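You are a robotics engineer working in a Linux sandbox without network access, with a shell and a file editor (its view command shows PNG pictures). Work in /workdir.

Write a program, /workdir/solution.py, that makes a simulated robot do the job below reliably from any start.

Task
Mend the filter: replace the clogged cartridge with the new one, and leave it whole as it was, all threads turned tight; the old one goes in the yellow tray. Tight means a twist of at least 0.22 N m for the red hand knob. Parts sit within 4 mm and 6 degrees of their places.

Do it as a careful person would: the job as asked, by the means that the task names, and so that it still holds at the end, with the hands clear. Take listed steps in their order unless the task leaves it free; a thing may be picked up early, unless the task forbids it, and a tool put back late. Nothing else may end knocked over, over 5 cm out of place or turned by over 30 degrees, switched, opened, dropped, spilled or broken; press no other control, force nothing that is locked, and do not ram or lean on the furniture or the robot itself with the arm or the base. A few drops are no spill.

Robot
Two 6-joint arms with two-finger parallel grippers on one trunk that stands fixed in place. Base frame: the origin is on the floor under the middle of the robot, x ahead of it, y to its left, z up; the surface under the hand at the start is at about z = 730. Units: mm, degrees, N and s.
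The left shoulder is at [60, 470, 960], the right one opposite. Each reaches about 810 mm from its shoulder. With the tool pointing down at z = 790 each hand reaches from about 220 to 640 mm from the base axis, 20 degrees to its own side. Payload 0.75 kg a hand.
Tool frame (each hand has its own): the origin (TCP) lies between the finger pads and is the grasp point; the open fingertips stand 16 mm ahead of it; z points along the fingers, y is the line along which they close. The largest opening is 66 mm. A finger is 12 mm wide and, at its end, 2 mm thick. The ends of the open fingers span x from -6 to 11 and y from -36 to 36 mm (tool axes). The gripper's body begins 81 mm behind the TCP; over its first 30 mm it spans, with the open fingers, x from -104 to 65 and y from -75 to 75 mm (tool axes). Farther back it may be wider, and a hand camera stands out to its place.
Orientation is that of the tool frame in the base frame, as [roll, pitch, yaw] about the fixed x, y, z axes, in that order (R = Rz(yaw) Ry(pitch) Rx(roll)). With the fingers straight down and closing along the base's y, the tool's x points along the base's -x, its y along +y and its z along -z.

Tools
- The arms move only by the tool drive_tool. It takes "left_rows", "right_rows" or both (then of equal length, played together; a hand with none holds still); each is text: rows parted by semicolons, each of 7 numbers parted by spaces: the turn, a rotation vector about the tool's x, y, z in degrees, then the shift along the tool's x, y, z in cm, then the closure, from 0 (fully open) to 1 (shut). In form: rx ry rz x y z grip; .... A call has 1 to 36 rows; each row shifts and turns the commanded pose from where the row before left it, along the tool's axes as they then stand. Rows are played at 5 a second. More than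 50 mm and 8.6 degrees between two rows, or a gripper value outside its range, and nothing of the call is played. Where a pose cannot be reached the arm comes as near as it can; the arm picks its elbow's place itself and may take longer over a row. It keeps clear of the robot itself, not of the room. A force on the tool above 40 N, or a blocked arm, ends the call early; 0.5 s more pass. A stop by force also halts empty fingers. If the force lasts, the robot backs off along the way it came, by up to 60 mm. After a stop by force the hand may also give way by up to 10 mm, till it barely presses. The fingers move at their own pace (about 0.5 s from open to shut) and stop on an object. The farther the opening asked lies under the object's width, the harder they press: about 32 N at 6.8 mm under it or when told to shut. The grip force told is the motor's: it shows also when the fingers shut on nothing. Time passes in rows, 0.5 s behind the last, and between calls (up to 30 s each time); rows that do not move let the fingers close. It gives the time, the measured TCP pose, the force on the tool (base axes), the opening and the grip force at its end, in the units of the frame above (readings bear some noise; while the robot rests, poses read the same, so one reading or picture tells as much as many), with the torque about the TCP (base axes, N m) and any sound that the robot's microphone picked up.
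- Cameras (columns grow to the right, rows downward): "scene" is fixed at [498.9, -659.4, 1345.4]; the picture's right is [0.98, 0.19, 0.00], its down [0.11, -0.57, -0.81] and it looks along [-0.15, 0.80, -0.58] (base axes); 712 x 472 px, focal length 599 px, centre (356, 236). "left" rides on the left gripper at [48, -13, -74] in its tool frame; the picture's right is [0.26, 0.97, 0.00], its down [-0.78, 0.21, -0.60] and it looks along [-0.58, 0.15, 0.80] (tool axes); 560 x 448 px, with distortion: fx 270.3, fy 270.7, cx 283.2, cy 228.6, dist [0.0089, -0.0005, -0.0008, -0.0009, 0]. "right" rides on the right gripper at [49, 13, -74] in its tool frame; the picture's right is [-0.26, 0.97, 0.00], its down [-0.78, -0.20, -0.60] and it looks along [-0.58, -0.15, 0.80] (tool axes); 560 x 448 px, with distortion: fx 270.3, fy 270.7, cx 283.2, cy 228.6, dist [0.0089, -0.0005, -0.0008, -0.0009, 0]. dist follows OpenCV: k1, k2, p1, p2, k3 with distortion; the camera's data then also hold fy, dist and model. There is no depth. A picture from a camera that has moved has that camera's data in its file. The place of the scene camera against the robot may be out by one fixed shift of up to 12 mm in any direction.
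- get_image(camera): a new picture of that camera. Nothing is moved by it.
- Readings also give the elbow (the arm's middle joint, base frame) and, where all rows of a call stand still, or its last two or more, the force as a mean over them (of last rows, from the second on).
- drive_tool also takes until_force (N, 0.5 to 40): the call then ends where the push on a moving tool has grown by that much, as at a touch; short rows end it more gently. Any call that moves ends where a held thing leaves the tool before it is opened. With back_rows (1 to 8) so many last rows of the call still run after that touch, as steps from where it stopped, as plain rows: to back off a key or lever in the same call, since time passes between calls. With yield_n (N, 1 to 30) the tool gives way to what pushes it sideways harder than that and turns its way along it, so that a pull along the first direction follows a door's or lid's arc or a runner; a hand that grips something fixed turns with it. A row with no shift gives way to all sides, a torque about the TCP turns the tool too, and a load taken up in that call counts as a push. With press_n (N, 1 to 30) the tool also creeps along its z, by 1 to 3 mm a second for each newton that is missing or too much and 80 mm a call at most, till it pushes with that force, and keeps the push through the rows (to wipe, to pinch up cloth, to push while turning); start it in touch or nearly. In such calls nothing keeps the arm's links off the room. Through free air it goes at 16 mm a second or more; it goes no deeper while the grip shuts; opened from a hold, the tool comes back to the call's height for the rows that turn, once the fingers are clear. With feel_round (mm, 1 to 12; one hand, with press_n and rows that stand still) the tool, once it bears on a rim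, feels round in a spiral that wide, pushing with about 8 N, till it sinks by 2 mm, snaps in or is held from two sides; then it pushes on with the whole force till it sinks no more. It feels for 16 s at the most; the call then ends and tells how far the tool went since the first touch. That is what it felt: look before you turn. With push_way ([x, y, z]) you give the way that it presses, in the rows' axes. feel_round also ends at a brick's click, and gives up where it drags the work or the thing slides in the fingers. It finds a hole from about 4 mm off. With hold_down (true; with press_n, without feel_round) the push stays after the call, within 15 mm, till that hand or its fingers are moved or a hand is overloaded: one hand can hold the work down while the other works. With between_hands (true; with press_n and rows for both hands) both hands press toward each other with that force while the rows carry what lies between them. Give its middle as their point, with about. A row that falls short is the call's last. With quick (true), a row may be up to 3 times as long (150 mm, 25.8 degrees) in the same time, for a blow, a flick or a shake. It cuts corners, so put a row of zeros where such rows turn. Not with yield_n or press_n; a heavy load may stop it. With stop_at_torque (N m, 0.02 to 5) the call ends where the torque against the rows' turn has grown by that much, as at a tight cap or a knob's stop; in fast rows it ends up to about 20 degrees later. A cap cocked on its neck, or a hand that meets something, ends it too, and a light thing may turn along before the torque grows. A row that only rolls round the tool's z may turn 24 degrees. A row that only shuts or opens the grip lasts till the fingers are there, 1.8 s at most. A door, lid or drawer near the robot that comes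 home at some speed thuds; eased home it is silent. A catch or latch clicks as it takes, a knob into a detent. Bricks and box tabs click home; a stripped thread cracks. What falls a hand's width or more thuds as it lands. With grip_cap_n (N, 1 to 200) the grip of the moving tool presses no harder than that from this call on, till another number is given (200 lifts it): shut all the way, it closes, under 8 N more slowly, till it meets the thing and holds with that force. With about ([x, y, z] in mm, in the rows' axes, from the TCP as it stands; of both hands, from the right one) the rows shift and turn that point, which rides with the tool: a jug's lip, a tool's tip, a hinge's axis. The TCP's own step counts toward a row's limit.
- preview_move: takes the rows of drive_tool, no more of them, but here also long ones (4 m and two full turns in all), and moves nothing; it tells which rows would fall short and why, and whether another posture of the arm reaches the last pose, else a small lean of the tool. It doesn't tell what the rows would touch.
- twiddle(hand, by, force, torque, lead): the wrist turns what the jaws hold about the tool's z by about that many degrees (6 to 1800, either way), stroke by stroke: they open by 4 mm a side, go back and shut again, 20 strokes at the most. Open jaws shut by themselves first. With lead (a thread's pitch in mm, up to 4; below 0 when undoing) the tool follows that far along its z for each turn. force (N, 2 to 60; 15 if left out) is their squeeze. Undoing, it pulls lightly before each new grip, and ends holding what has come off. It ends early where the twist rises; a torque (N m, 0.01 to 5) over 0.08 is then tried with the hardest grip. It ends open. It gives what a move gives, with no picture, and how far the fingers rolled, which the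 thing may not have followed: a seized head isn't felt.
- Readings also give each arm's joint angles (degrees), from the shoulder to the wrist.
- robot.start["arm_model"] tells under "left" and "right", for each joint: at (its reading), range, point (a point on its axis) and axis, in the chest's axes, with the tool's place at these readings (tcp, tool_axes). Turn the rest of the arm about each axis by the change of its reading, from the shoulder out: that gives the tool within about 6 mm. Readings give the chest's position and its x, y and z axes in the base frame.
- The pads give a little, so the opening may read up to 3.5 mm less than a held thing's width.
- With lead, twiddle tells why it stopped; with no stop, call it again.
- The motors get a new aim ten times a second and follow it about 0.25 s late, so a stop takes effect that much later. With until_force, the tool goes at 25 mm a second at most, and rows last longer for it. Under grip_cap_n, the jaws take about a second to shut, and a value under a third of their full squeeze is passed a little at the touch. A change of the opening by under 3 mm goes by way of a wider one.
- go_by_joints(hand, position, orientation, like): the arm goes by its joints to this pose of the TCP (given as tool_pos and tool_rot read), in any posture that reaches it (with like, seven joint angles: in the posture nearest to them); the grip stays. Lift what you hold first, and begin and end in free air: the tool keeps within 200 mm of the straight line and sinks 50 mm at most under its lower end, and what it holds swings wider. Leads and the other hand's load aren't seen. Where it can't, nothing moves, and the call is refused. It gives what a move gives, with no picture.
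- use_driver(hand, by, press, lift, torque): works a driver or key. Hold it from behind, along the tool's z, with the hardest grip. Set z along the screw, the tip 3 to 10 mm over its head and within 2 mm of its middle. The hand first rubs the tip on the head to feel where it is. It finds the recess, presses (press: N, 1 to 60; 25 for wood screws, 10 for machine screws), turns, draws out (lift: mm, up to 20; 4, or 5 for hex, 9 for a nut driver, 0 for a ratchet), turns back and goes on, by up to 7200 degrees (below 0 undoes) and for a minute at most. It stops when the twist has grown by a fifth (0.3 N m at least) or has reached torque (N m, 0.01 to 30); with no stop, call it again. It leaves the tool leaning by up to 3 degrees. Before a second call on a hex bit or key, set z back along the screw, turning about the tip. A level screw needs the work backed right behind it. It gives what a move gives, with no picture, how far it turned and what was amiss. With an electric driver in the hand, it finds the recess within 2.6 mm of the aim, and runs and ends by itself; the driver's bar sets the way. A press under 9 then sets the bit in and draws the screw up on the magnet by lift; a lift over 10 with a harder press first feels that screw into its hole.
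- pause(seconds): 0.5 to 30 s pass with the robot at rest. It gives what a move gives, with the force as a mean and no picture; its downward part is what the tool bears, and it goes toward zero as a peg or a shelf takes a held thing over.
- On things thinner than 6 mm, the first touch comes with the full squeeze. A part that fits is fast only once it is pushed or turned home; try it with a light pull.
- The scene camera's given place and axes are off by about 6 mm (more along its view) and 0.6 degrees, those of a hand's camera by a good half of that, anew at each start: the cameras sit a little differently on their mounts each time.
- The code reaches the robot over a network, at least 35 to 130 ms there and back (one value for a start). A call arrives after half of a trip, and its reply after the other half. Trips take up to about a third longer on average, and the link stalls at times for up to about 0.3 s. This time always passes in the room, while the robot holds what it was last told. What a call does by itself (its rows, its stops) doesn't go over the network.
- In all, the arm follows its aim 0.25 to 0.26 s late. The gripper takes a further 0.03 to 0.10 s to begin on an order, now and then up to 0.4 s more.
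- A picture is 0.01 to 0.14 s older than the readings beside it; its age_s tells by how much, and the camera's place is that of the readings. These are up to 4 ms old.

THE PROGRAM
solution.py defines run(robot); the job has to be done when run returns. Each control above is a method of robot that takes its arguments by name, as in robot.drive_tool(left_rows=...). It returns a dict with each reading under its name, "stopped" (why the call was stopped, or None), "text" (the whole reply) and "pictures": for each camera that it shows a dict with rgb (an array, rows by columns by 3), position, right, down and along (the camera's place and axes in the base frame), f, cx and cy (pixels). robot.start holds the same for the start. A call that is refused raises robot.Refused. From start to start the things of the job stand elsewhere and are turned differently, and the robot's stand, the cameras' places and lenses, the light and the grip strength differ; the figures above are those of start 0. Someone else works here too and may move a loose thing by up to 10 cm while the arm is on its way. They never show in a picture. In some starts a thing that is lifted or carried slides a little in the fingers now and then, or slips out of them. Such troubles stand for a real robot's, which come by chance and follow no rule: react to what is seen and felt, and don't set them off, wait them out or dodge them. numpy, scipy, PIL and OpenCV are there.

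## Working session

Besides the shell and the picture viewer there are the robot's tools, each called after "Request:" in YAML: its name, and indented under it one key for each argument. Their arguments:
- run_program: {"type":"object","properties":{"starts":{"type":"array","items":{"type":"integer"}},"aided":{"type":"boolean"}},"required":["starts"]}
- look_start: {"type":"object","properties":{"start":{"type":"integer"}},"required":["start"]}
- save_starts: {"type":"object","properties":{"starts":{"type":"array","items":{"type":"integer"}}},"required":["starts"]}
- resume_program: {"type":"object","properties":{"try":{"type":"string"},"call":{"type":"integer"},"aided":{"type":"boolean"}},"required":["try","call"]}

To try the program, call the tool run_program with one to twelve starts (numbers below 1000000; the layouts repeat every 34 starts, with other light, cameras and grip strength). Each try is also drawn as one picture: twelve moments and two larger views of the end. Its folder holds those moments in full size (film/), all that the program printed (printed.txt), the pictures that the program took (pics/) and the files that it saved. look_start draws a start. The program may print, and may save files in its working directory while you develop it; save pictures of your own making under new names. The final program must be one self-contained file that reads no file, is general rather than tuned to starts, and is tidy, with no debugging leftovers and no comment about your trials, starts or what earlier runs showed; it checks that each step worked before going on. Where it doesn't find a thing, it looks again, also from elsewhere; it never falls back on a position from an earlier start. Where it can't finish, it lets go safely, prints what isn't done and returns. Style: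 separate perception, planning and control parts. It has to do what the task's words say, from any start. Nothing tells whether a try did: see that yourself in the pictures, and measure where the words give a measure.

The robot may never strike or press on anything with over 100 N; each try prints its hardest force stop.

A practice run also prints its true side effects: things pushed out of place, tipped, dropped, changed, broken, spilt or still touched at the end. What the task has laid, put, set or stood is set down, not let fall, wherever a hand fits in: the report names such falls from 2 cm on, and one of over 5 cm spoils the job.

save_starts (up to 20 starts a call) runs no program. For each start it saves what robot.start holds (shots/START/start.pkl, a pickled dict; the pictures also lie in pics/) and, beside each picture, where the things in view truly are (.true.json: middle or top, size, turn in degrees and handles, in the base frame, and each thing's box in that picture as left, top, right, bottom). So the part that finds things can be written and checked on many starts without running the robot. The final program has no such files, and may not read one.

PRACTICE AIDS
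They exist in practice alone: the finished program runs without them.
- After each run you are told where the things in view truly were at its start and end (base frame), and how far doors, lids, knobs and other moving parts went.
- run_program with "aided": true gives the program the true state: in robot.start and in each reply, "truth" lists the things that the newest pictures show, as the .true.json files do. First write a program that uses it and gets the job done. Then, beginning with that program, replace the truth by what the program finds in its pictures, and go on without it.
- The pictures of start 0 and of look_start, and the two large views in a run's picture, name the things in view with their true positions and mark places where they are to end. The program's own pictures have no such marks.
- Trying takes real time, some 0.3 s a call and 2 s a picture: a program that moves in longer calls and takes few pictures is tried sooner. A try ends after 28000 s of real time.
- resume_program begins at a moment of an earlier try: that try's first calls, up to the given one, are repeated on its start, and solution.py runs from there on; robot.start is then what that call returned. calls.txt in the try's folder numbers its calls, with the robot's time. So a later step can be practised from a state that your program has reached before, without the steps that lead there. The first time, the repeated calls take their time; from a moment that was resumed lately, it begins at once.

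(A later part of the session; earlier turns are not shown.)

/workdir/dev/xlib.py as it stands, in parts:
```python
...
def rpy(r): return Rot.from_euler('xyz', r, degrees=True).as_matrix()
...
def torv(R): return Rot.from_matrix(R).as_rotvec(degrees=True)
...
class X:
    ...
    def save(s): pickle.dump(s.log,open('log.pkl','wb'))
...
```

Request:
run_program:
  starts: [33]
  aided: true

```text
start 33: the program ran to its end; ended at 54 s after 64 calls; force stops 0; side effects: none; picture: runs/005_start33/film.png
truly, at the start (base frame, mm): new cartridge middle [470.0, -54.0, 784.0], turned -153.0 degrees; filter hood middle [420.0, 150.0, 834.0], turned -90.0 degrees; red hand knob middle [420.0, 150.0, 885.0], turned -90.0 degrees; clogged cartridge middle [420.0, 150.0, 804.0], turned -90.0 degrees; yellow tray top [420.0, 395.0, 746.0], turned -90.0 degrees; yellow tray middle [420.0, 395.0, 757.0], turned -90.0 degrees; dust filter pot middle [420.0, 150.0, 813.0], turned -90.0 degrees; filter kit board middle [410.0, 150.0, 736.0], turned -90.0 degrees
truly, at the end (base frame, mm): new cartridge middle [470.0, -54.0, 784.0], turned -153.0 degrees; filter hood middle [420.0, 150.0, 834.0], turned -90.0 degrees; red hand knob middle [420.0, 150.0, 885.0], turned -90.0 degrees; clogged cartridge middle [420.0, 150.0, 804.0], turned -90.0 degrees; yellow tray top [420.0, 395.0, 746.0], turned -90.0 degrees; dust filter pot middle [420.0, 150.0, 813.0], turned -90.0 degrees; filter kit board middle [410.0, 150.0, 736.0], turned -90.0 degrees; yellow tray middle [420.0, 395.0, 757.0], turned -90.0 degrees
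w 66.1 0.0  []
47 t 41.5 left cmd [422. 150. 960.] err [ 3.2  0.9 -2.1] rot [ 0.5  0.2 -0. ] F [4.1, -2.4, 2.3] T [0.1, 0.08, -0.02] w 66.1 0.1  []
48 t 42.2 left cmd [421. 150. 960.] err [ 3.   1.7 -3.9] rot [ 0.6  0.3 -0. ] F [4.1, -3.2, 2.1] T [0.14, 0.12, -0.05] w 66.1 0.0  []
49 t 43.0 left cmd [420. 150. 960.] err [ 2.6  1.5 -6.2] rot [ 0.8  0.5 -0. ] F [3.6, -3.2, 2.4] T [0.14, 0.1, -0.05] w 66.1 0.1  []
50 t 43.8 left cmd [420. 151. 960.] err [ 1.7  1.2 -8. ] rot [ 0.9  0.6 -0. ] F [5.1, -4.1, 2.2] T [0.12, 0.11, -0.02] w 66.1 0.0  []
51 t 44.5 left cmd [420. 152. 960.] err [ 1.4  0.4 -8.9] rot [ 0.9   0.7  -0.01] F [4.4, -3.2, 1.5] T [0.15, 0.08, -0.01] w 66.1 0.0  []
52 t 45.3 left cmd [420. 153. 960.] err [ 1.3 -0.5 -8.9] rot [ 0.9   0.7  -0.01] F [5.4, -5.6, -0.5] T [0.09, 0.1, 0.01] w 66.1 0.1  []
53 t 46.1 left cmd [420. 154. 960.] err [  0.8  -0.7 -10. ] rot [ 1.1   0.8  -0.01] F [5.9, -4.8, 1.3] T [0.15, 0.12, 0.03] w 66.1 0.0  []
54 t 46.8 left cmd [420. 155. 960.] err [  1.   -0.9 -10.8] rot [ 1.1   0.9  -0.01] F [5.4, -4.7, 1.8] T [0.12, 0.09, 0.0] w 66.1 0.0  []
55 t 47.6 left cmd [420. 156. 960.] err [  1.1  -1.5 -10.9] rot [ 1.1   0.9  -0.01] F [2.6, -3.6, 0.1] T [0.02, 0.03, 0.03] w 66.1 0.0  []
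56 t 48.4 left cmd [420. 157. 960.] err [  1.3  -1.7 -11.2] rot [ 1.2   1.   -0.01] F [6.2, -5.1, -0.4] T [0.07, 0.06, 0.01] w 66.1 0.1  []
57 t 49.1 left cmd [420. 156. 960.] err [  1.   -0.3 -11.7] rot [1.2  1.   0.09] F [5.5, -6.5, 0.9] T [0.11, 0.13, 0.0] w 66.1 0.0  []
58 t 49.9 left cmd [420. 155. 960.] err [  0.9   0.8 -11.7] rot [1.2  1.   0.09] F [2.5, -2.3, -0.1] T [0.1, 0.05, -0.04] w 66.1 0.0  []
59 t 50.6 left cmd [420. 154. 960.] err [  0.9   1.7 -11.5] rot [1.2  1.   0.09] F [1.5, -2.3, -0.8] T [0.07, 0.02, -0.02] w 66.1 0.2  []
60 t 51.4 left cmd [420. 153. 960.] err [  0.4   2.1 -11.3] rot [ 1.2   1.   -0.01] F [-0.4, 1.1, -2.9] T [0.0, -0.07, -0.01] w 66.1 0.1  []
61 t 52.2 left cmd [420. 152. 960.] err [  0.2   2.6 -10.7] rot [ 1.1   0.9  -0.01] F [-3.3, 3.1, -2.4] T [-0.09, -0.1, -0.04] w 66.1 0.0  []
62 t 52.9 left cmd [420. 151. 960.] err [ 0.7  2.4 -9.2] rot [ 1.    0.8  -0.01] F [-3.7, 2.6, -2.6] T [-0.11, -0.14, -0.03] w 66.1 0.1  []
63 t 53.7 left cmd [420. 150. 960.] err [ 0.   1.9 -8.5] rot [ 0.9   0.7  -0.01] F [-3.2, 3.0, -3.3] T [-0.11, -0.15, -0.02] w 66.1 0.1  []
left hand would fall short: row 1 (row 1: the arm is stretched; short by 187.0 mm and 0.0 degrees; no clear posture reaches the last pose from here)
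```

```bash
cd /workdir; ls runs/005_start33 runs/005_start33/pics | head -70; cut -c1-260 runs/005_start33/printed.txt | head -100
```

```text
runs/005_start33:
calls.txt
film
film.png
log.pkl
pics
printed.txt
solution.py

runs/005_start33/pics:
000_left.json
000_left.png
000_right.json
000_right.png
000_scene.json
000_scene.png
007_left.json
007_left.png
011_left.json
011_left.png
013_left.json
013_left.png
015_left.json
015_left.png
018_left.json
018_left.png
020_left.json
020_left.png
022_left.json
022_left.png
024_left.json
024_left.png
026_left.json
026_left.png
027_scene.json
027_scene.png
030_left.json
030_left.png
033_left.json
033_left.png
035_left.json
035_left.png
038_left.json
038_left.png
[{'name': 'new cartridge', 'centre': [470.0, -54.0, 784.0], 'size': [54.0, 54.0, 85.0], 'yaw': -153.0, 'tilt': 0, 'foot_top_z': [742.0, 827.0]}, {'name': 'filter hood', 'centre': [420.0, 150.0, 834.0], 'size': [98.0, 98.0, 77.0], 'yaw': -90.0, 'tilt': 0, 'foot
1 t 0.8 left cmd [ 334.8  343.2 1072.3] err [ 0.1 -0.2  0. ] rot [-0.  -0.  -0.1] F [0.6, -0.7, 1.1] T [0.08, 0.05, 0.02] w 66.1 0.1  []
t: 0.8
left_tool_pos: [334.9, 343.0, 1072.3]
left_tool_rot: [179.8, -0.5, 179.9]
left_force: [0.6, -0.7, 1.1]
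left_mean force: [0.66, -0.3, 0.82]
left_torque: [0.08, 0.05, 0.02]
left_width: 66.1
left_grip_force: 0.1
left_joint angles: [24.8, -10.3, 0.0, 99.2, 0.0, 91.7, 24.7]
left_elbow: [64.0, 467.9, 1266.1]
right_tool_pos: [287.6, -39.3, 1079.8]
right_tool_rot: [-179.3, -0.4, -179.9]
right_force: [2.3, 3.5, 2.4]
right_mean force: [1.32, 2.52, 1.97]
right_torque: [-0.15, 0.04, -0.01]
right_width: 66.1
right_grip_force: 0.0
right_joint angles: [62.1, 30.8, 0.0, 41.3, 0.1, 108.7, 62.0]
right_elbow: [156.0, -289.0, 1187.1]
left joints allow a turn about the tool's z of: [200.0, -150.0]
chest position: [-0.1, -0.0, 960.0]
chest axes: [[1.0, 0.0, 0.0], [0.0, 1.0, 0.0], [0.0, 0.0, 1.0]]
dict_keys(['stopped', 'text', 't', 'left_tool_pos', 'left_tool_rot', 'left_force', 'left_mean force', 'left_torque', 'left_width', 'left_grip_force', 'left_joint angles', 'left_elbow', 'right_tool_pos', 'right_tool_rot', 'right_force', 'right_mean force', 'rig
2 t 1.5 left cmd [ 334.8  343.2 1072.3] err [ 0.1 -0.2 -0.1] rot [-0.  -0.  -0.1] F [0.3, -0.8, 0.7] T [0.07, 0.06, 0.03] w 66.1 0.1  []
3 t 2.3 left cmd [ 334.8  343.2 1072.3] err [ 0.1 -0.2 -0.1] rot [-0.  -0.  -0.1] F [0.6, -0.5, -0.2] T [0.09, 0.08, 0.03] w 66.1 0.1  []
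4 t 3.1 left cmd [ 334.8  343.2 1074.3] err [ 0.1 -0.2 -2.1] rot [-0.  -0.  -0.1] F [-0.8, 0.2, -2.9] T [-0.06, -0.15, 0.01] w 66.1 0.1  []
5 t 3.8 left cmd [ 334.8  343.2 1076.3] err [-0.4  0.1 -3.9] rot [ 0.1  0.1 -0. ] F [-1.3, 0.7, -4.2] T [-0.05, -0.18, 0.03] w 66.1 0.0  []
6 t 4.6 left cmd [ 334.8  343.2 1078.3] err [-0.7  0.1 -3.3] rot [ 0.1  0.1 -0. ] F [-2.9, 0.8, -3.8] T [-0.06, -0.18, 0.0] w 66.1 0.1  []
taken
dict_keys(['stopped', 'text', 'taken', 'truth', 'pictures'])
8 t 6.8 right cmd [ 280. -250. 1080.] err [ 1.4  3.4 -3.2] rot [-0.2  0.4  0.1] F [2.6, 4.1, 2.9] T [-0.06, 0.06, -0.03] w 66.1 0.1  []
9 t 8.8 left cmd [ 340.  150. 1000.] err [-1.1  5.8 -1.1] rot [ 0.4 -0.  -0.3] F [-4.0, 4.5, -0.8] T [0.15, 0.15, -0.04] w 66.1 0.1  []
11 t 9.8 left cmd [ 380.  150. 1000.] err [-3.7 -0.6  0. ] rot [ 0.1 -0.4 -0.2] F [-5.5, 5.0, -2.7] T [-0.13, -0.07, 0.03] w 66.1 0.1  []
13 t 10.9 left cmd [ 420.  150. 1000.] err [-2.8  0.  -1.4] rot [ 0.2 -0.2 -0.2] F [-5.9, 5.8, -2.6] T [-0.11, -0.12, 0.05] w 66.1 0.0  []
15 t 11.9 left cmd [420. 150. 940.] err [ 1.5 -3.1  6. ] rot [-0.1 -0.5 -0.2] F [1.1, -1.5, 2.5] T [0.14, 0.09, 0.02] w 66.1 0.0  []
17 t 12.9 left cmd [360. 150. 940.] err [  2.3  -2.2 -13.1] rot [ 1.4   0.9  -0.31] F [4.6, -5.3, 0.4] T [0.12, 0.06, 0.01] w 66.1 0.0  []
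19 t 14.0 left cmd [360. 210. 940.] err [ 0.1 -3.7 -9.7] rot [ 1.1   0.9  -0.21] F [5.5, -5.5, 0.3] T [0.11, 0.14, 0.01] w 66.1 0.0  []
21 t 15.4 left cmd [360.  90. 940.] err [-0.5  2.2  0.2] rot [ 0.2 -0.3 -0.3] F [-4.2, 6.6, -2.3] T [-0.09, -0.1, 0.01] w 66.1 0.1  []
23 t 16.8 left cmd [320. 150. 900.] err [ -2.5  -0.3 -11.3] rot [ 1.5   0.7  -0.21] F [4.4, -5.4, -1.1] T [0.11, 0.08, 0.02] w 66.1 0.1  []
26 t 18.1 left cmd [380. 150. 960.] err [-1.6  1.4  1.2] rot [ 0.1 -0.3 -0.2] F [-3.4, 5.2, -2.0] T [-0.12, -0.1, 0.0] w 66.1 0.1  []
27 t 20.1 left cmd [420. 150. 960.] err [-0.6  0.3  0.8] rot [ 0.07 -0.21  0.1 ] F [-7.1, 4.3, -1.8] T [-0.12, -0.09, 0.01] w 66.1 0.1  []
29 t 22.2 left cmd [420. 150. 960.] err [0.5 0.  0.5] rot [ 0.1 -0.1  0.1] F [0.0, -0.2, 0.7] T [0.01, -0.02, -0.03] w 66.1 0.0  []
31 t 26.8 left cmd [420. 150. 960.] err [ 0.1 -0.2 -0.6] rot [ 0.35  0.07 -0.5 ] F [-4.5, 4.0, -1.5] T [-0.13, -0.14, -0.01] w 66.1 0.0  []
33 t 28.8 left cmd [420. 150. 960.] err [ 0.6 -0.5 -0.6] rot [ 0.3 -0.1 -0.6] F [0.2, -1.0, 1.7] T [0.18, 0.11, 0.0] w 66.1 0.1  []
35 t 32.1 left cmd [420. 150. 960.] err [ 1.  -0.5 -0.7] rot [ 0.2 -0.1  0.3] F [2.2, -1.8, 2.3] T [0.06, 0.16, 0.05] w 66.1 0.1  []
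36 t 32.8 left cmd [421. 150. 960.] err [ 0.  -0.5 -0.8] rot [ 0.3 -0.1  0.1] F [-1.8, 0.2, 0.8] T [0.01, 0.03, 0.04] w 66.1 0.0  []
37 t 33.6 left cmd [422. 150. 960.] err [-0.6 -0.1 -0.8] rot [ 0.3 -0.1  0. ] F [-4.8, 3.1, -0.9] T [-0.01, 0.06, 0.02] w 66.1 0.0  []
38 t 34.4 left cmd [423. 150. 960.] err [-1.2 -0.2 -0.4] rot [ 0.2 -0.2  0. ] F [-7.0, 6.2, -2.0] T [-0.08, -0.01, 0.02] w 66.1 0.0  []
39 t 35.1 left cmd [424. 150. 960.] err [-0.5  0.3 -0.1] rot [ 0.2 -0.2  0. ] F [-6.7, 5.2, -2.8] T [-0.09, -0.15, 0.0] w 66.1 0.0  []
40 t 35.9 left cmd [425. 150. 960.] err [-1.   0.7  0.7] rot [ 0.2 -0.2  0. ] F [-7.5, 4.4, -1.6] T [-0.16, -0.15, 0.01] w 66.1 0.1  []
41 t 36.6 left cmd [426. 150. 960.] err [-0.6  0.4 -0.2] rot [ 0.2 -0.2  0. ] F [-6.6, 4.9, -1.9] T [-0.1, -0.12, 0.0] w 66.1 0.0  []
42 t 37.4 left cmd [427. 150. 960.] err [-0.4  0.4  0.2] rot [ 0.2 -0.2  0. ] F [-6.3, 3.8, -2.5] T [-0.11, -0.14, 0.02] w 66.1 0.1  []
43 t 38.2 left cmd [426. 150. 960.] err [0.8 0.4 0.3] rot [ 0.2 -0.2  0. ] F [-3.7, 3.1, -0.1] T [-0.02, -0.07, 0.01] w 66.1 0.2  []
44 t 39.0 left cmd [425. 150. 960.] err [1.8 0.4 0.2] rot [ 0.2 -0.2  0. ] F [-0.8, 1.1, 0.2] T [0.06, 0.02, -0.02] w 66.1 0.1  []
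45 t 39.7 left cmd [424. 150. 960.] err [2.7 0.4 0.1] rot [ 0.2 -0.1  0. ] F [0.7, 0.7, 0.1] T [-0.02, -0.02, 0.0] w 66.1 0.2  []
46 t 40.7 left cmd [423. 150. 960.] err [ 3.3  0.6 -0.3] rot [ 0.3 -0.1  0. ] F [3.4, -2.8, 1.5] T [0.09, 0.05, -0.02] w 66.1 0.0  []
47 t 41.5 left cmd [422. 150. 960.] err [ 3.2  0.9 -2.1] rot [ 0.5  0.2 -0. ] F [4.1, -2.4, 2.3] T [0.1, 0.08, -0.02] w 66.1 0.1  []
48 t 42.2 left cmd [421. 150. 960.] err [ 3.   1.7 -3.9] rot [ 0.6  0.3 -0. ] F [4.1, -3.2, 2.1] T [0.14, 0.12, -0.05] w 66.1 0.0  []
49 t 43.0 left cmd [420. 150. 960.] err [ 2.6  1.5 -6.2] rot [ 0.8  0.5 -0. ] F [3.6, -3.2, 2.4] T [0.14, 0.1, -0.05] w 66.1 0.1  []
50 t 43.8 left cmd [420. 151. 960.] err [ 1.7  1.2 -8. ] rot [ 0.9  0.6 -0. ] F [5.1, -4.1, 2.2] T [0.12, 0.11, -0.02] w 66.1 0.0  []
51 t 44.5 left cmd [420. 152. 960.] err [ 1.4  0.4 -8.9] rot [ 0.9   0.7  -0.01] F [4.4, -3.2, 1.5] T [0.15, 0.08, -0.01] w 66.1 0.0  []
52 t 45.3 left cmd [420. 153. 960.] err [ 1.3 -0.5 -8.9] rot [ 0.9   0.7  -0.01] F [5.4, -5.6, -0.5] T [0.09, 0.1, 0.01] w 66.1 0.1  []
53 t 46.1 left cmd [420. 154. 960.] err [  0.8  -0.7 -10. ] rot [ 1.1   0.8  -0.01] F [5.9, -4.8, 1.3] T [0.15, 0.12, 0.03] w 66.1 0.0  []
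54 t 46.8 left cmd [420. 155. 960.] err [  1.   -0.9 -10.8] rot [ 1.1   0.9  -0.01] F [5.4, -4.7, 1.8] T [0.12, 0.09, 0.0] w 66.1 0.0  []
55 t 47.6 left cmd [420. 156. 960.] err [  1.1  -1.5 -10.9] rot [ 1.1   0.9  -0.01] F [2.6, -3.6, 0.1] T [0.02, 0.03, 0.03] w 66.1 0.0  []
56 t 48.4 left cmd [420. 157. 960.] err [  1.3  -1.7 -11.2] rot [ 1.2   1.   -0.01] F [6.2, -5.1, -0.4] T [0.07, 0.06, 0.01] w 66.1 0.1  []
57 t 49.1 left cmd [420. 156. 960.] err [  1.   -0.3 -11.7] rot [1.2  1.   0.09] F [5.5, -6.5, 0.9] T [0.11, 0.13, 0.0] w 66.1 0.0  []
58 t 49.9 left cmd [420. 155. 960.] err [  0.9   0.8 -11.7] rot [1.2  1.   0.09] F [2.5, -2.3, -0.1] T [0.1, 0.05, -0.04] w 66.1 0.0  []
59 t 50.6 left cmd [420. 154. 960.] err [  0.9   1.7 -11.5] rot [1.2  1.   0.09] F [1.5, -2.3, -0.8] T [0.07, 0.02, -0.02] w 66.1 0.2  []
60 t 51.4 left cmd [420. 153. 960.] err [  0.4   2.1 -11.3] rot [ 1.2   1.   -0.01] F [-0.4, 1.1, -2.9] T [0.0, -0.07, -0.01] w 66.1 0.1  []
61 t 52.2 left cmd [420. 152. 960.] err [  0.2   2.6 -10.7] rot [ 1.1   0.9  -0.01] F [-3.3, 3.1, -2.4] T [-0.09, -0.1, -0.04] w 66.1 0.0  []
62 t 52.9 left cmd [420. 151. 960.] err [ 0.7  2.4 -9.2] rot [ 1.    0.8  -0.01] F [-3.7, 2.6, -2.6] T [-0.11, -0.14, -0.03] w 66.1 0.1  []
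63 t 53.7 left cmd [420. 150. 960.] err [ 0.   1.9 -8.5] rot [ 0.9   0.7  -0.01] F [-3.2, 3.0, -3.3] T [-0.11, -0.15, -0.02] w 66.1 0.1  []
left hand would fall short: row 1 (row 1: the arm is stretched; short by 187.0 mm and 0.0 degrees; no clear posture reaches the last pose from here)
```

```bash
cd /workdir; cat > dev/mont.py <<'EOF'
import sys
from PIL import Image, ImageDraw
def mont(files,out,cols=3,scale=1.0):
    ims=[Image.open(f).convert('RGB') for f in files]
    w=max(i.width for i in ims); h=max(i.height for i in ims)
    w=int(w*scale); h=int(h*scale)
    W=Image.new('RGB',(w*cols,h*((len(ims)+cols-1)//cols)))
    for k,(i,f) in enumerate(zip(ims,files)):
        i=i.resize((int(i.width*scale),int(i.height*scale)),Image.LANCZOS)
        ImageDraw.Draw(i).text((3,3),'/'.join(f.split('/')[-3:]).replace('pics/',''),fill=(255,0,255))
        W.paste(i,((k%cols)*w,(k//cols)*h))
    W.save(out)
if __name__=='__main__':
    mont(sys.argv[3:],'/tmp/m.png',int(sys.argv[1]),float(sys.argv[2]))
EOF
python3 dev/mont.py 3 1 runs/005_start33/pics/0{11,13,15,18,20,22,24,26,30,33,35,38}_left.png
```

```text
(no output)
```

View /tmp/m.png

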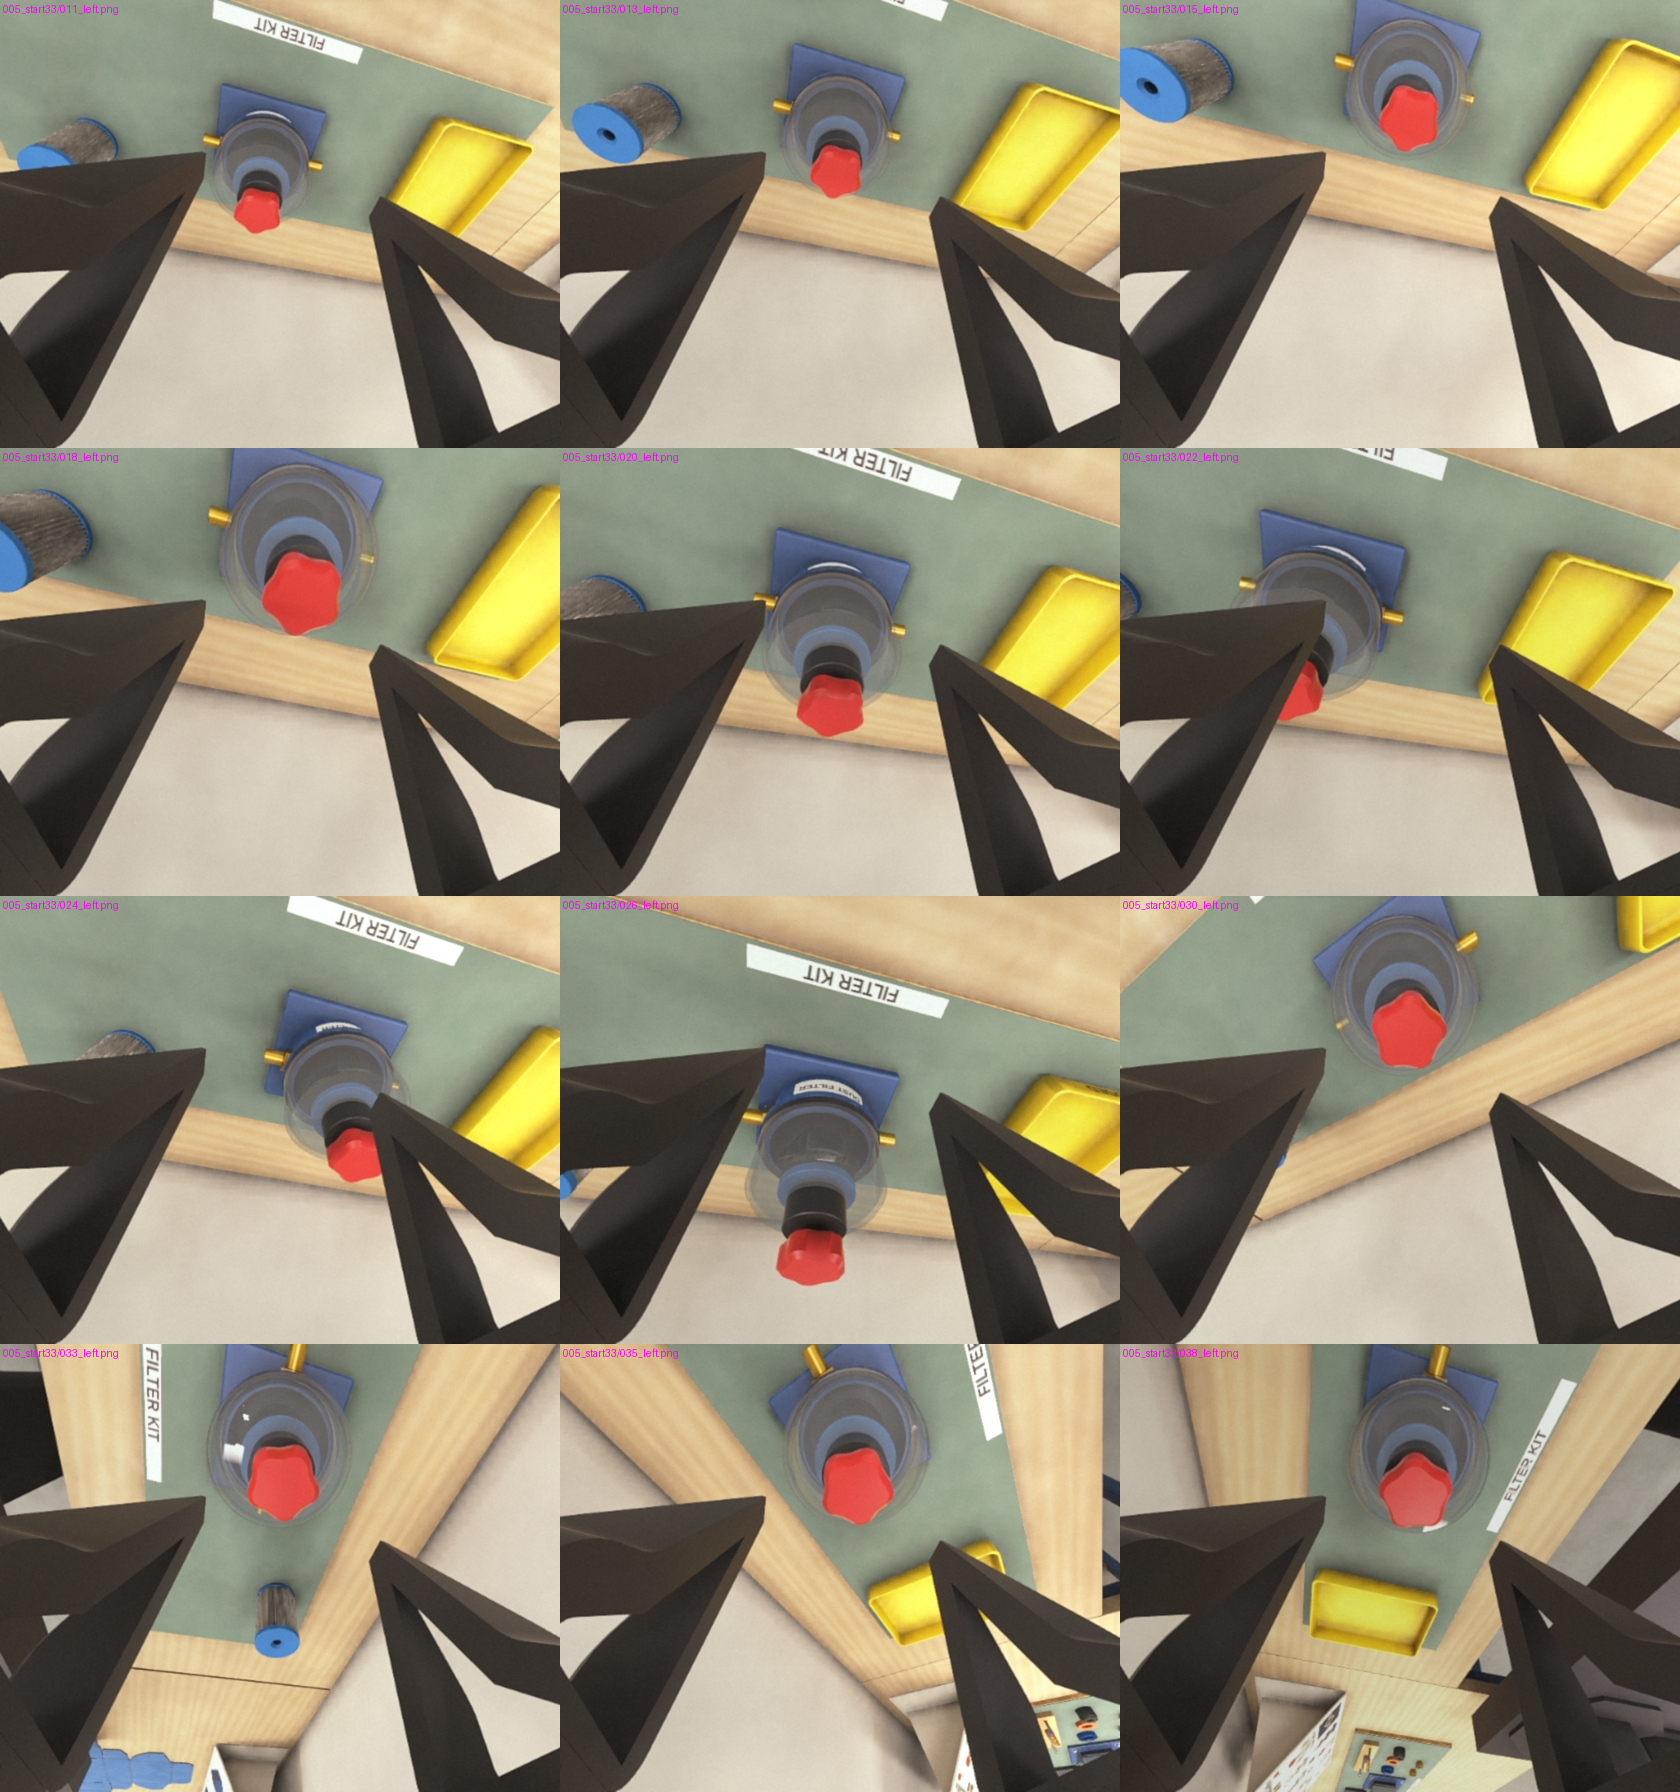

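```bash
cd /workdir/dev; cat > v0.py <<'EOF'
import numpy as np, cv2, pickle
from scipy.spatial.transform import Rotation as Rot
from xlib import rpy, rv, torv
def camRT(c): return np.column_stack([c['right'],c['down'],c['along']]), np.array(c['position'],float)
def proj(c,R,t,X):
    Y=(np.asarray(X,float)-t)@R
    z=np.maximum(Y[...,2],1e-3); x=Y[...,0]/z; y=Y[...,1]/z
    if 'dist' in c:
        k1,k2,p1,p2,k3=c['dist']; r2=np.minimum(x*x+y*y,6); d=1+k1*r2+k2*r2*r2
        x,y=x*d+2*p1*x*y+p2*(r2+2*x*x), y*d+p1*(r2+2*y*y)+2*p2*x*y
    return np.stack([c['f']*x+c['cx']-.5, c.get('fy',c['f'])*y+c['cy']-.5],-1), Y[...,2]
def seg(a,b,n=40): return np.linspace(a,b,n)
def rect(x0,x1,y0,y1,z,n=60):
    C=[(x0,y0,z),(x1,y0,z),(x1,y1,z),(x0,y1,z)]
    return np.vstack([seg(C[i],C[(i+1)%4],n) for i in range(4)])
def circ(r,z,c=(0,0),n=60):
    a=np.linspace(0,2*np.pi,n,endpoint=False); return np.column_stack([c[0]+r*np.cos(a),c[1]+r*np.sin(a),np.full(n,z)])
def overlay(c,R,t,pts,S=2,col=(255,0,255)):
    im=cv2.resize(np.ascontiguousarray(c['rgb']),None,fx=S,fy=S,interpolation=cv2.INTER_CUBIC)
    u,z=proj(c,R,t,pts)
    for p,zz in zip(u,z):
        if zz>5 and abs(p).max()<3000: cv2.circle(im,(int((p[0]+.5)*S*16-8),int((p[1]+.5)*S*16-8)),14,col,-1,cv2.LINE_AA,4)
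    return im
def show(ims,cols=2,out='/tmp/m.png'):
    h=max(i.shape[0] for i in ims); w=max(i.shape[1] for i in ims)
    W=np.zeros((h*((len(ims)+cols-1)//cols),w*cols,3),np.uint8)
    for k,i in enumerate(ims): W[(k//cols)*h:(k//cols)*h+i.shape[0],(k%cols)*w:(k%cols)*w+i.shape[1]]=i
    cv2.imwrite(out,W[...,::-1])
def load(run):
    log=pickle.load(open(f'/workdir/runs/{run}/log.pkl','rb')); out=[]; last={}
    for i,(n,k,o) in enumerate(log):
        last={**last,**o}
        for cn,c in o.get('pictures',{}).items(): out.append((i,cn,c,last))
    return log,out
EOF
python3 - <<'EOF'
from v0 import *
log,pics=load('005_start33')
P=np.array([420,150,0.])
M=np.vstack([rect(-125,105,-315,315,742),rect(-55,55,-55,55,750,20),circ(19,897,n=30),seg((220,-400,730),(220,400,730)),rect(-85,85,185,305,772,20)])+P
ims=[]
for i,cn,c,l in pics:
    if cn=='left' and i in (10,25,32,34):
        R,t=camRT(c); ims.append(overlay(c,R,t,M,1.5))
        Rt=rpy(l['left_tool_rot']); print(i,(t-l['left_tool_pos'])@Rt, (Rt.T@R).T.round(4).tolist())
show(ims)
EOF
```

```text
10 [ 48.83 -13.74 -74.2 ] [[0.2554, 0.9669, -0.0002], [-0.776, 0.2047, -0.5967], [-0.5768, 0.1526, 0.8025]]
32 [ 48.91 -12.7  -74.64] [[0.2561, 0.9666, -0.0002], [-0.7758, 0.2055, -0.5965], [-0.5766, 0.153, 0.8026]]
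34 [ 48.58 -12.54 -74.43] [[0.2557, 0.9668, -0.0006], [-0.7757, 0.2048, -0.597], [-0.577, 0.1531, 0.8023]]
```

View /tmp/m.png

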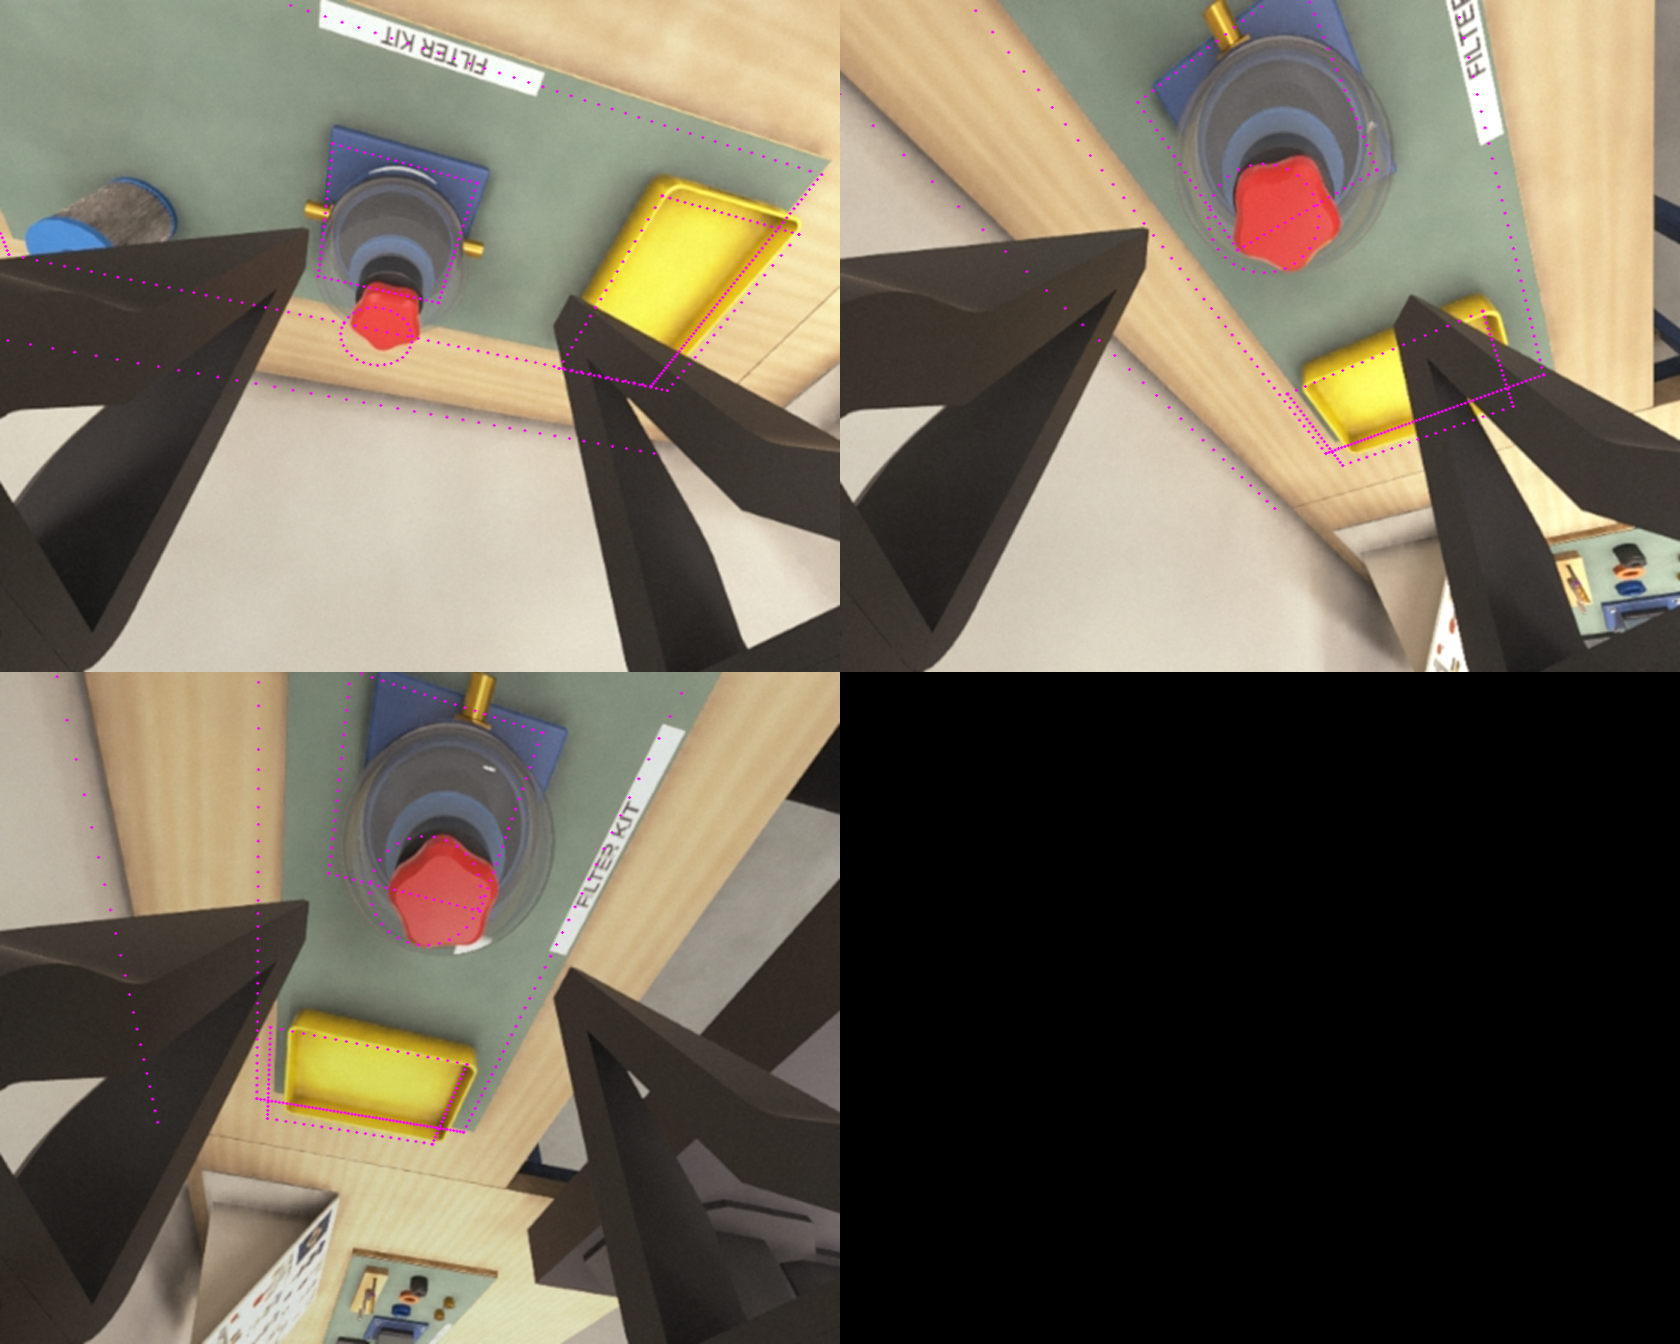

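```bash
cd /workdir; python3 dev/mont.py 5 0.72 $(for s in 0 2 3 5 8 9 11 14 16 18 20 22 23 25 27 28 29 30 31 32; do echo shots/$s/pics/000_right.png; done)
```

```text
(no output)
```

View /tmp/m.png

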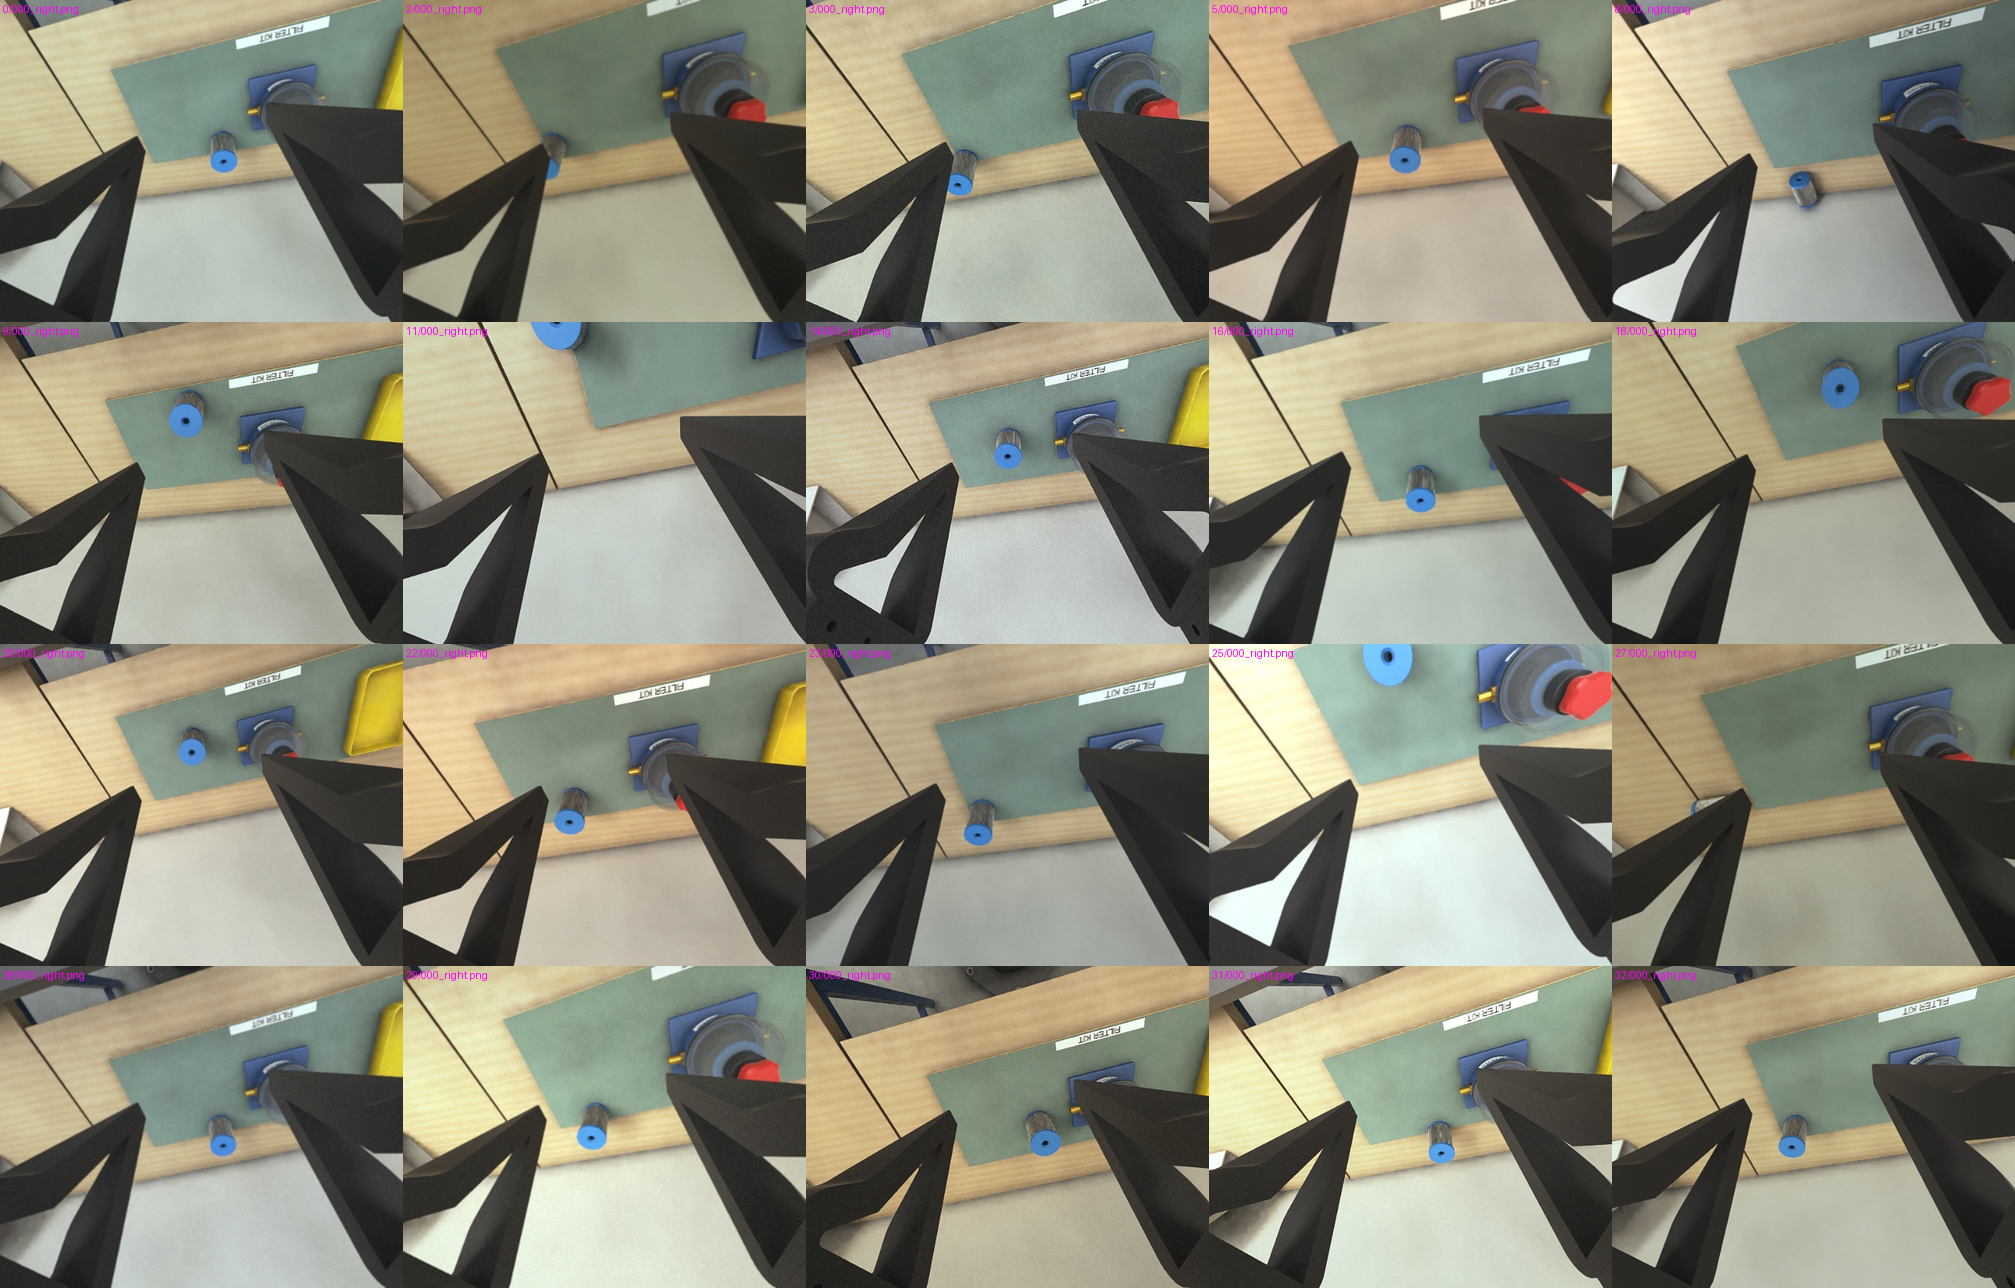

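```bash
cd /workdir/dev; python3 - <<'EOF'
from v0 import *
import json,glob
for s in [0,2,3,11,14,23,25,31]:
    d=pickle.load(open(f'../shots/{s}/start.pkl','rb'))
    for h in ('right','left'):
        c=d['pictures'][h]; R,t=camRT(c); Rt=rpy(d[h+'_tool_rot'])
        print(s,h,(t-d[h+'_tool_pos'])@Rt, torv(Rt.T@R), c['f'],c['cx'],c['cy'],c['dist'], d['pictures']['scene']['f'])
# colour stats from scene cameras at known places
pts={'board':[(-80,-120,742),(-90,110,742),(60,120,742),(-50,-100,742),(70,100,742)],'wood':[(150,0,730),(150,200,730),(-150,0,730),(-150,200,730)],'wall':[(220,0,850),(220,200,850)],'tray':[(0,245,746),(30,245,746)],'knob':[(0,0,897)]}
for cam in ['scene','left','right']:
  res={k:[] for k in pts}
  for s in range(34):
    d=pickle.load(open(f'../shots/{s}/start.pkl','rb')); c=d['pictures'][cam]; R,t=camRT(c)
    T=[x for x in json.load(open(f'../shots/{s}/pics/000_scene.true.json'))['things'] if x['name']=='dust filter pot'][0]
    P=np.array(T['centre'][:2]+[0]); im=cv2.blur(c['rgb'],(5,5))
    for k,v in pts.items():
        u,z=proj(c,R,t,np.array(v)+P); u=u.round().astype(int)
        cs=[im[b,a] for a,b in u if 0<=a<im.shape[1] and 0<=b<im.shape[0] and im[b,a].max()>70]
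        if cs: res[k].append(np.median(cs,0))
  for k,v in res.items():
    if not v: continue
    v=np.array(v); L=np.log(v+8)
    print(cam,k,len(v),np.median(v,0),'r-g',np.percentile(L[:,0]-L[:,1],[5,50,95]),'b-g',np.percentile(L[:,2]-L[:,1],[5,50,95]),'g',np.percentile(v[:,1],[5,50,95]))
EOF
```

```text
0 right [ 48.77  12.38 -74.13] [-25.81 -33.35 100.77] 270.3 283.2 228.6 [ 0.01 -0.   -0.   -0.    0.  ] 599.4
0 left [ 48.3  -13.17 -74.53] [-31.25 -23.93  72.42] 270.3 283.2 228.6 [ 0.01 -0.   -0.   -0.    0.  ] 599.4
2 right [ 48.37  13.42 -74.18] [-25.61 -33.44 100.85] 270.3 283.2 228.6 [ 0.01 -0.   -0.   -0.    0.  ] 512.1
2 left [ 48.55 -12.48 -74.67] [-31.16 -23.99  72.54] 270.3 283.2 228.6 [ 0.01 -0.   -0.   -0.    0.  ] 512.1
3 right [ 48.72  12.78 -74.14] [-25.64 -33.35 100.88] 270.3 283.2 228.6 [ 0.01 -0.   -0.   -0.    0.  ] 648.4
3 left [ 48.82 -13.35 -74.58] [-31.11 -23.98  72.54] 270.3 283.2 228.6 [ 0.01 -0.   -0.   -0.    0.  ] 648.4
11 right [ 48.09  13.12 -74.26] [-25.63 -33.38 100.81] 270.3 283.2 228.6 [ 0.01 -0.   -0.   -0.    0.  ] 516.6
11 left [ 48.42 -12.45 -74.58] [-31.1  -23.89  72.49] 270.3 283.2 228.6 [ 0.01 -0.   -0.   -0.    0.  ] 516.6
14 right [ 48.69  12.43 -73.88] [-25.62 -33.28 100.74] 270.3 283.2 228.6 [ 0.01 -0.   -0.   -0.    0.  ] 648.4
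14 left [ 48.38 -13.24 -74.14] [-31.14 -23.96  72.41] 270.3 283.2 228.6 [ 0.01 -0.   -0.   -0.    0.  ] 648.4
23 right [ 48.92  12.55 -74.57] [-25.56 -33.3  100.85] 270.3 283.2 228.6 [ 0.01 -0.   -0.   -0.    0.  ] 523.4
23 left [ 49.12 -13.28 -74.65] [-31.12 -23.92  72.54] 270.3 283.2 228.6 [ 0.01 -0.   -0.   -0.    0.  ] 523.4
25 right [ 48.93  12.34 -74.29] [-25.69 -33.4  100.88] 270.3 283.2 228.6 [ 0.01 -0.   -0.   -0.    0.  ] 648.4
25 left [ 48.63 -13.1  -74.72] [-31.11 -24.    72.44] 270.3 283.2 228.6 [ 0.01 -0.   -0.   -0.    0.  ] 648.4
31 right [ 48.26  13.28 -74.32] [-25.55 -33.36 100.77] 270.3 283.2 228.6 [ 0.01 -0.   -0.   -0.    0.  ] 648.4
31 left [ 49.1  -12.6  -74.33] [-31.08 -23.99  72.41] 270.3 283.2 228.6 [ 0.01 -0.   -0.   -0.    0.  ] 648.4
scene board 33 [121. 142. 127.] r-g [-0.19 -0.14 -0.11] b-g [-0.15 -0.1  -0.05] g [114.4 142.  159.8]
scene wood 34 [196.25 178.5  139.  ] r-g [0.04 0.1  0.15] b-g [-0.29 -0.23 -0.18] g [146.78 178.5  210.12]
scene wall 33 [191.  189.  173.5] r-g [-0.06 -0.02  0.03] b-g [-0.12 -0.06 -0.01] g [152.1 189.  225.4]
scene tray 34 [225.25 220.75  69.  ] r-g [-0.07  0.02  0.13] b-g [-1.24 -1.06 -0.69] g [169.72 220.75 253.03]
scene knob 33 [187.  91.  78.] r-g [-0.03  0.62  1.  ] b-g [-0.64 -0.1  -0.01] g [ 64.6  91.  162.4]
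left board 34 [120.   138.75 125.5 ] r-g [-0.21 -0.14 -0.09] b-g [-0.15 -0.1  -0.05] g [103.6  138.75 167.05]
left wood 34 [190.25 170.25 133.25] r-g [0.03 0.1  0.14] b-g [-0.3  -0.23 -0.18] g [137.   170.25 202.32]
left wall 34 [186.5  189.25 174.75] r-g [-0.08 -0.01  0.04] b-g [-0.13 -0.07 -0.02] g [153.22 189.25 226.4 ]
left tray 34 [224.25 222.5   66.75] r-g [-0.03  0.02  0.08] b-g [-1.25 -1.07 -0.78] g [176.82 222.5  250.42]
left knob 10 [191.   64.5  57.5] r-g [0.34 1.02 1.08] b-g [-0.14 -0.09 -0.02] g [ 50.9   64.5  117.75]
right board 33 [124.5 142.  131. ] r-g [-0.18 -0.13  0.21] b-g [-0.16 -0.09 -0.03] g [100.5 142.  173.2]
right wood 25 [194.5 175.  138. ] r-g [0.04 0.09 0.18] b-g [-0.28 -0.23 -0.1 ] g [ 70.8 175.  201. ]
right wall 24 [183.   181.   167.25] r-g [-0.08 -0.01  0.06] b-g [-0.1  -0.06 -0.01] g [ 75.3  181.   211.97]
right tray 4 [227.5 219.   55. ] r-g [0.01 0.04 0.14] b-g [-1.36 -1.2  -1.12] g [179.82 219.   244.57]
right knob 4 [165.5  90.   86.5] r-g [-0.09  0.46  0.97] b-g [-0.09 -0.06 -0.03] g [ 85.15  90.   106.75]
```

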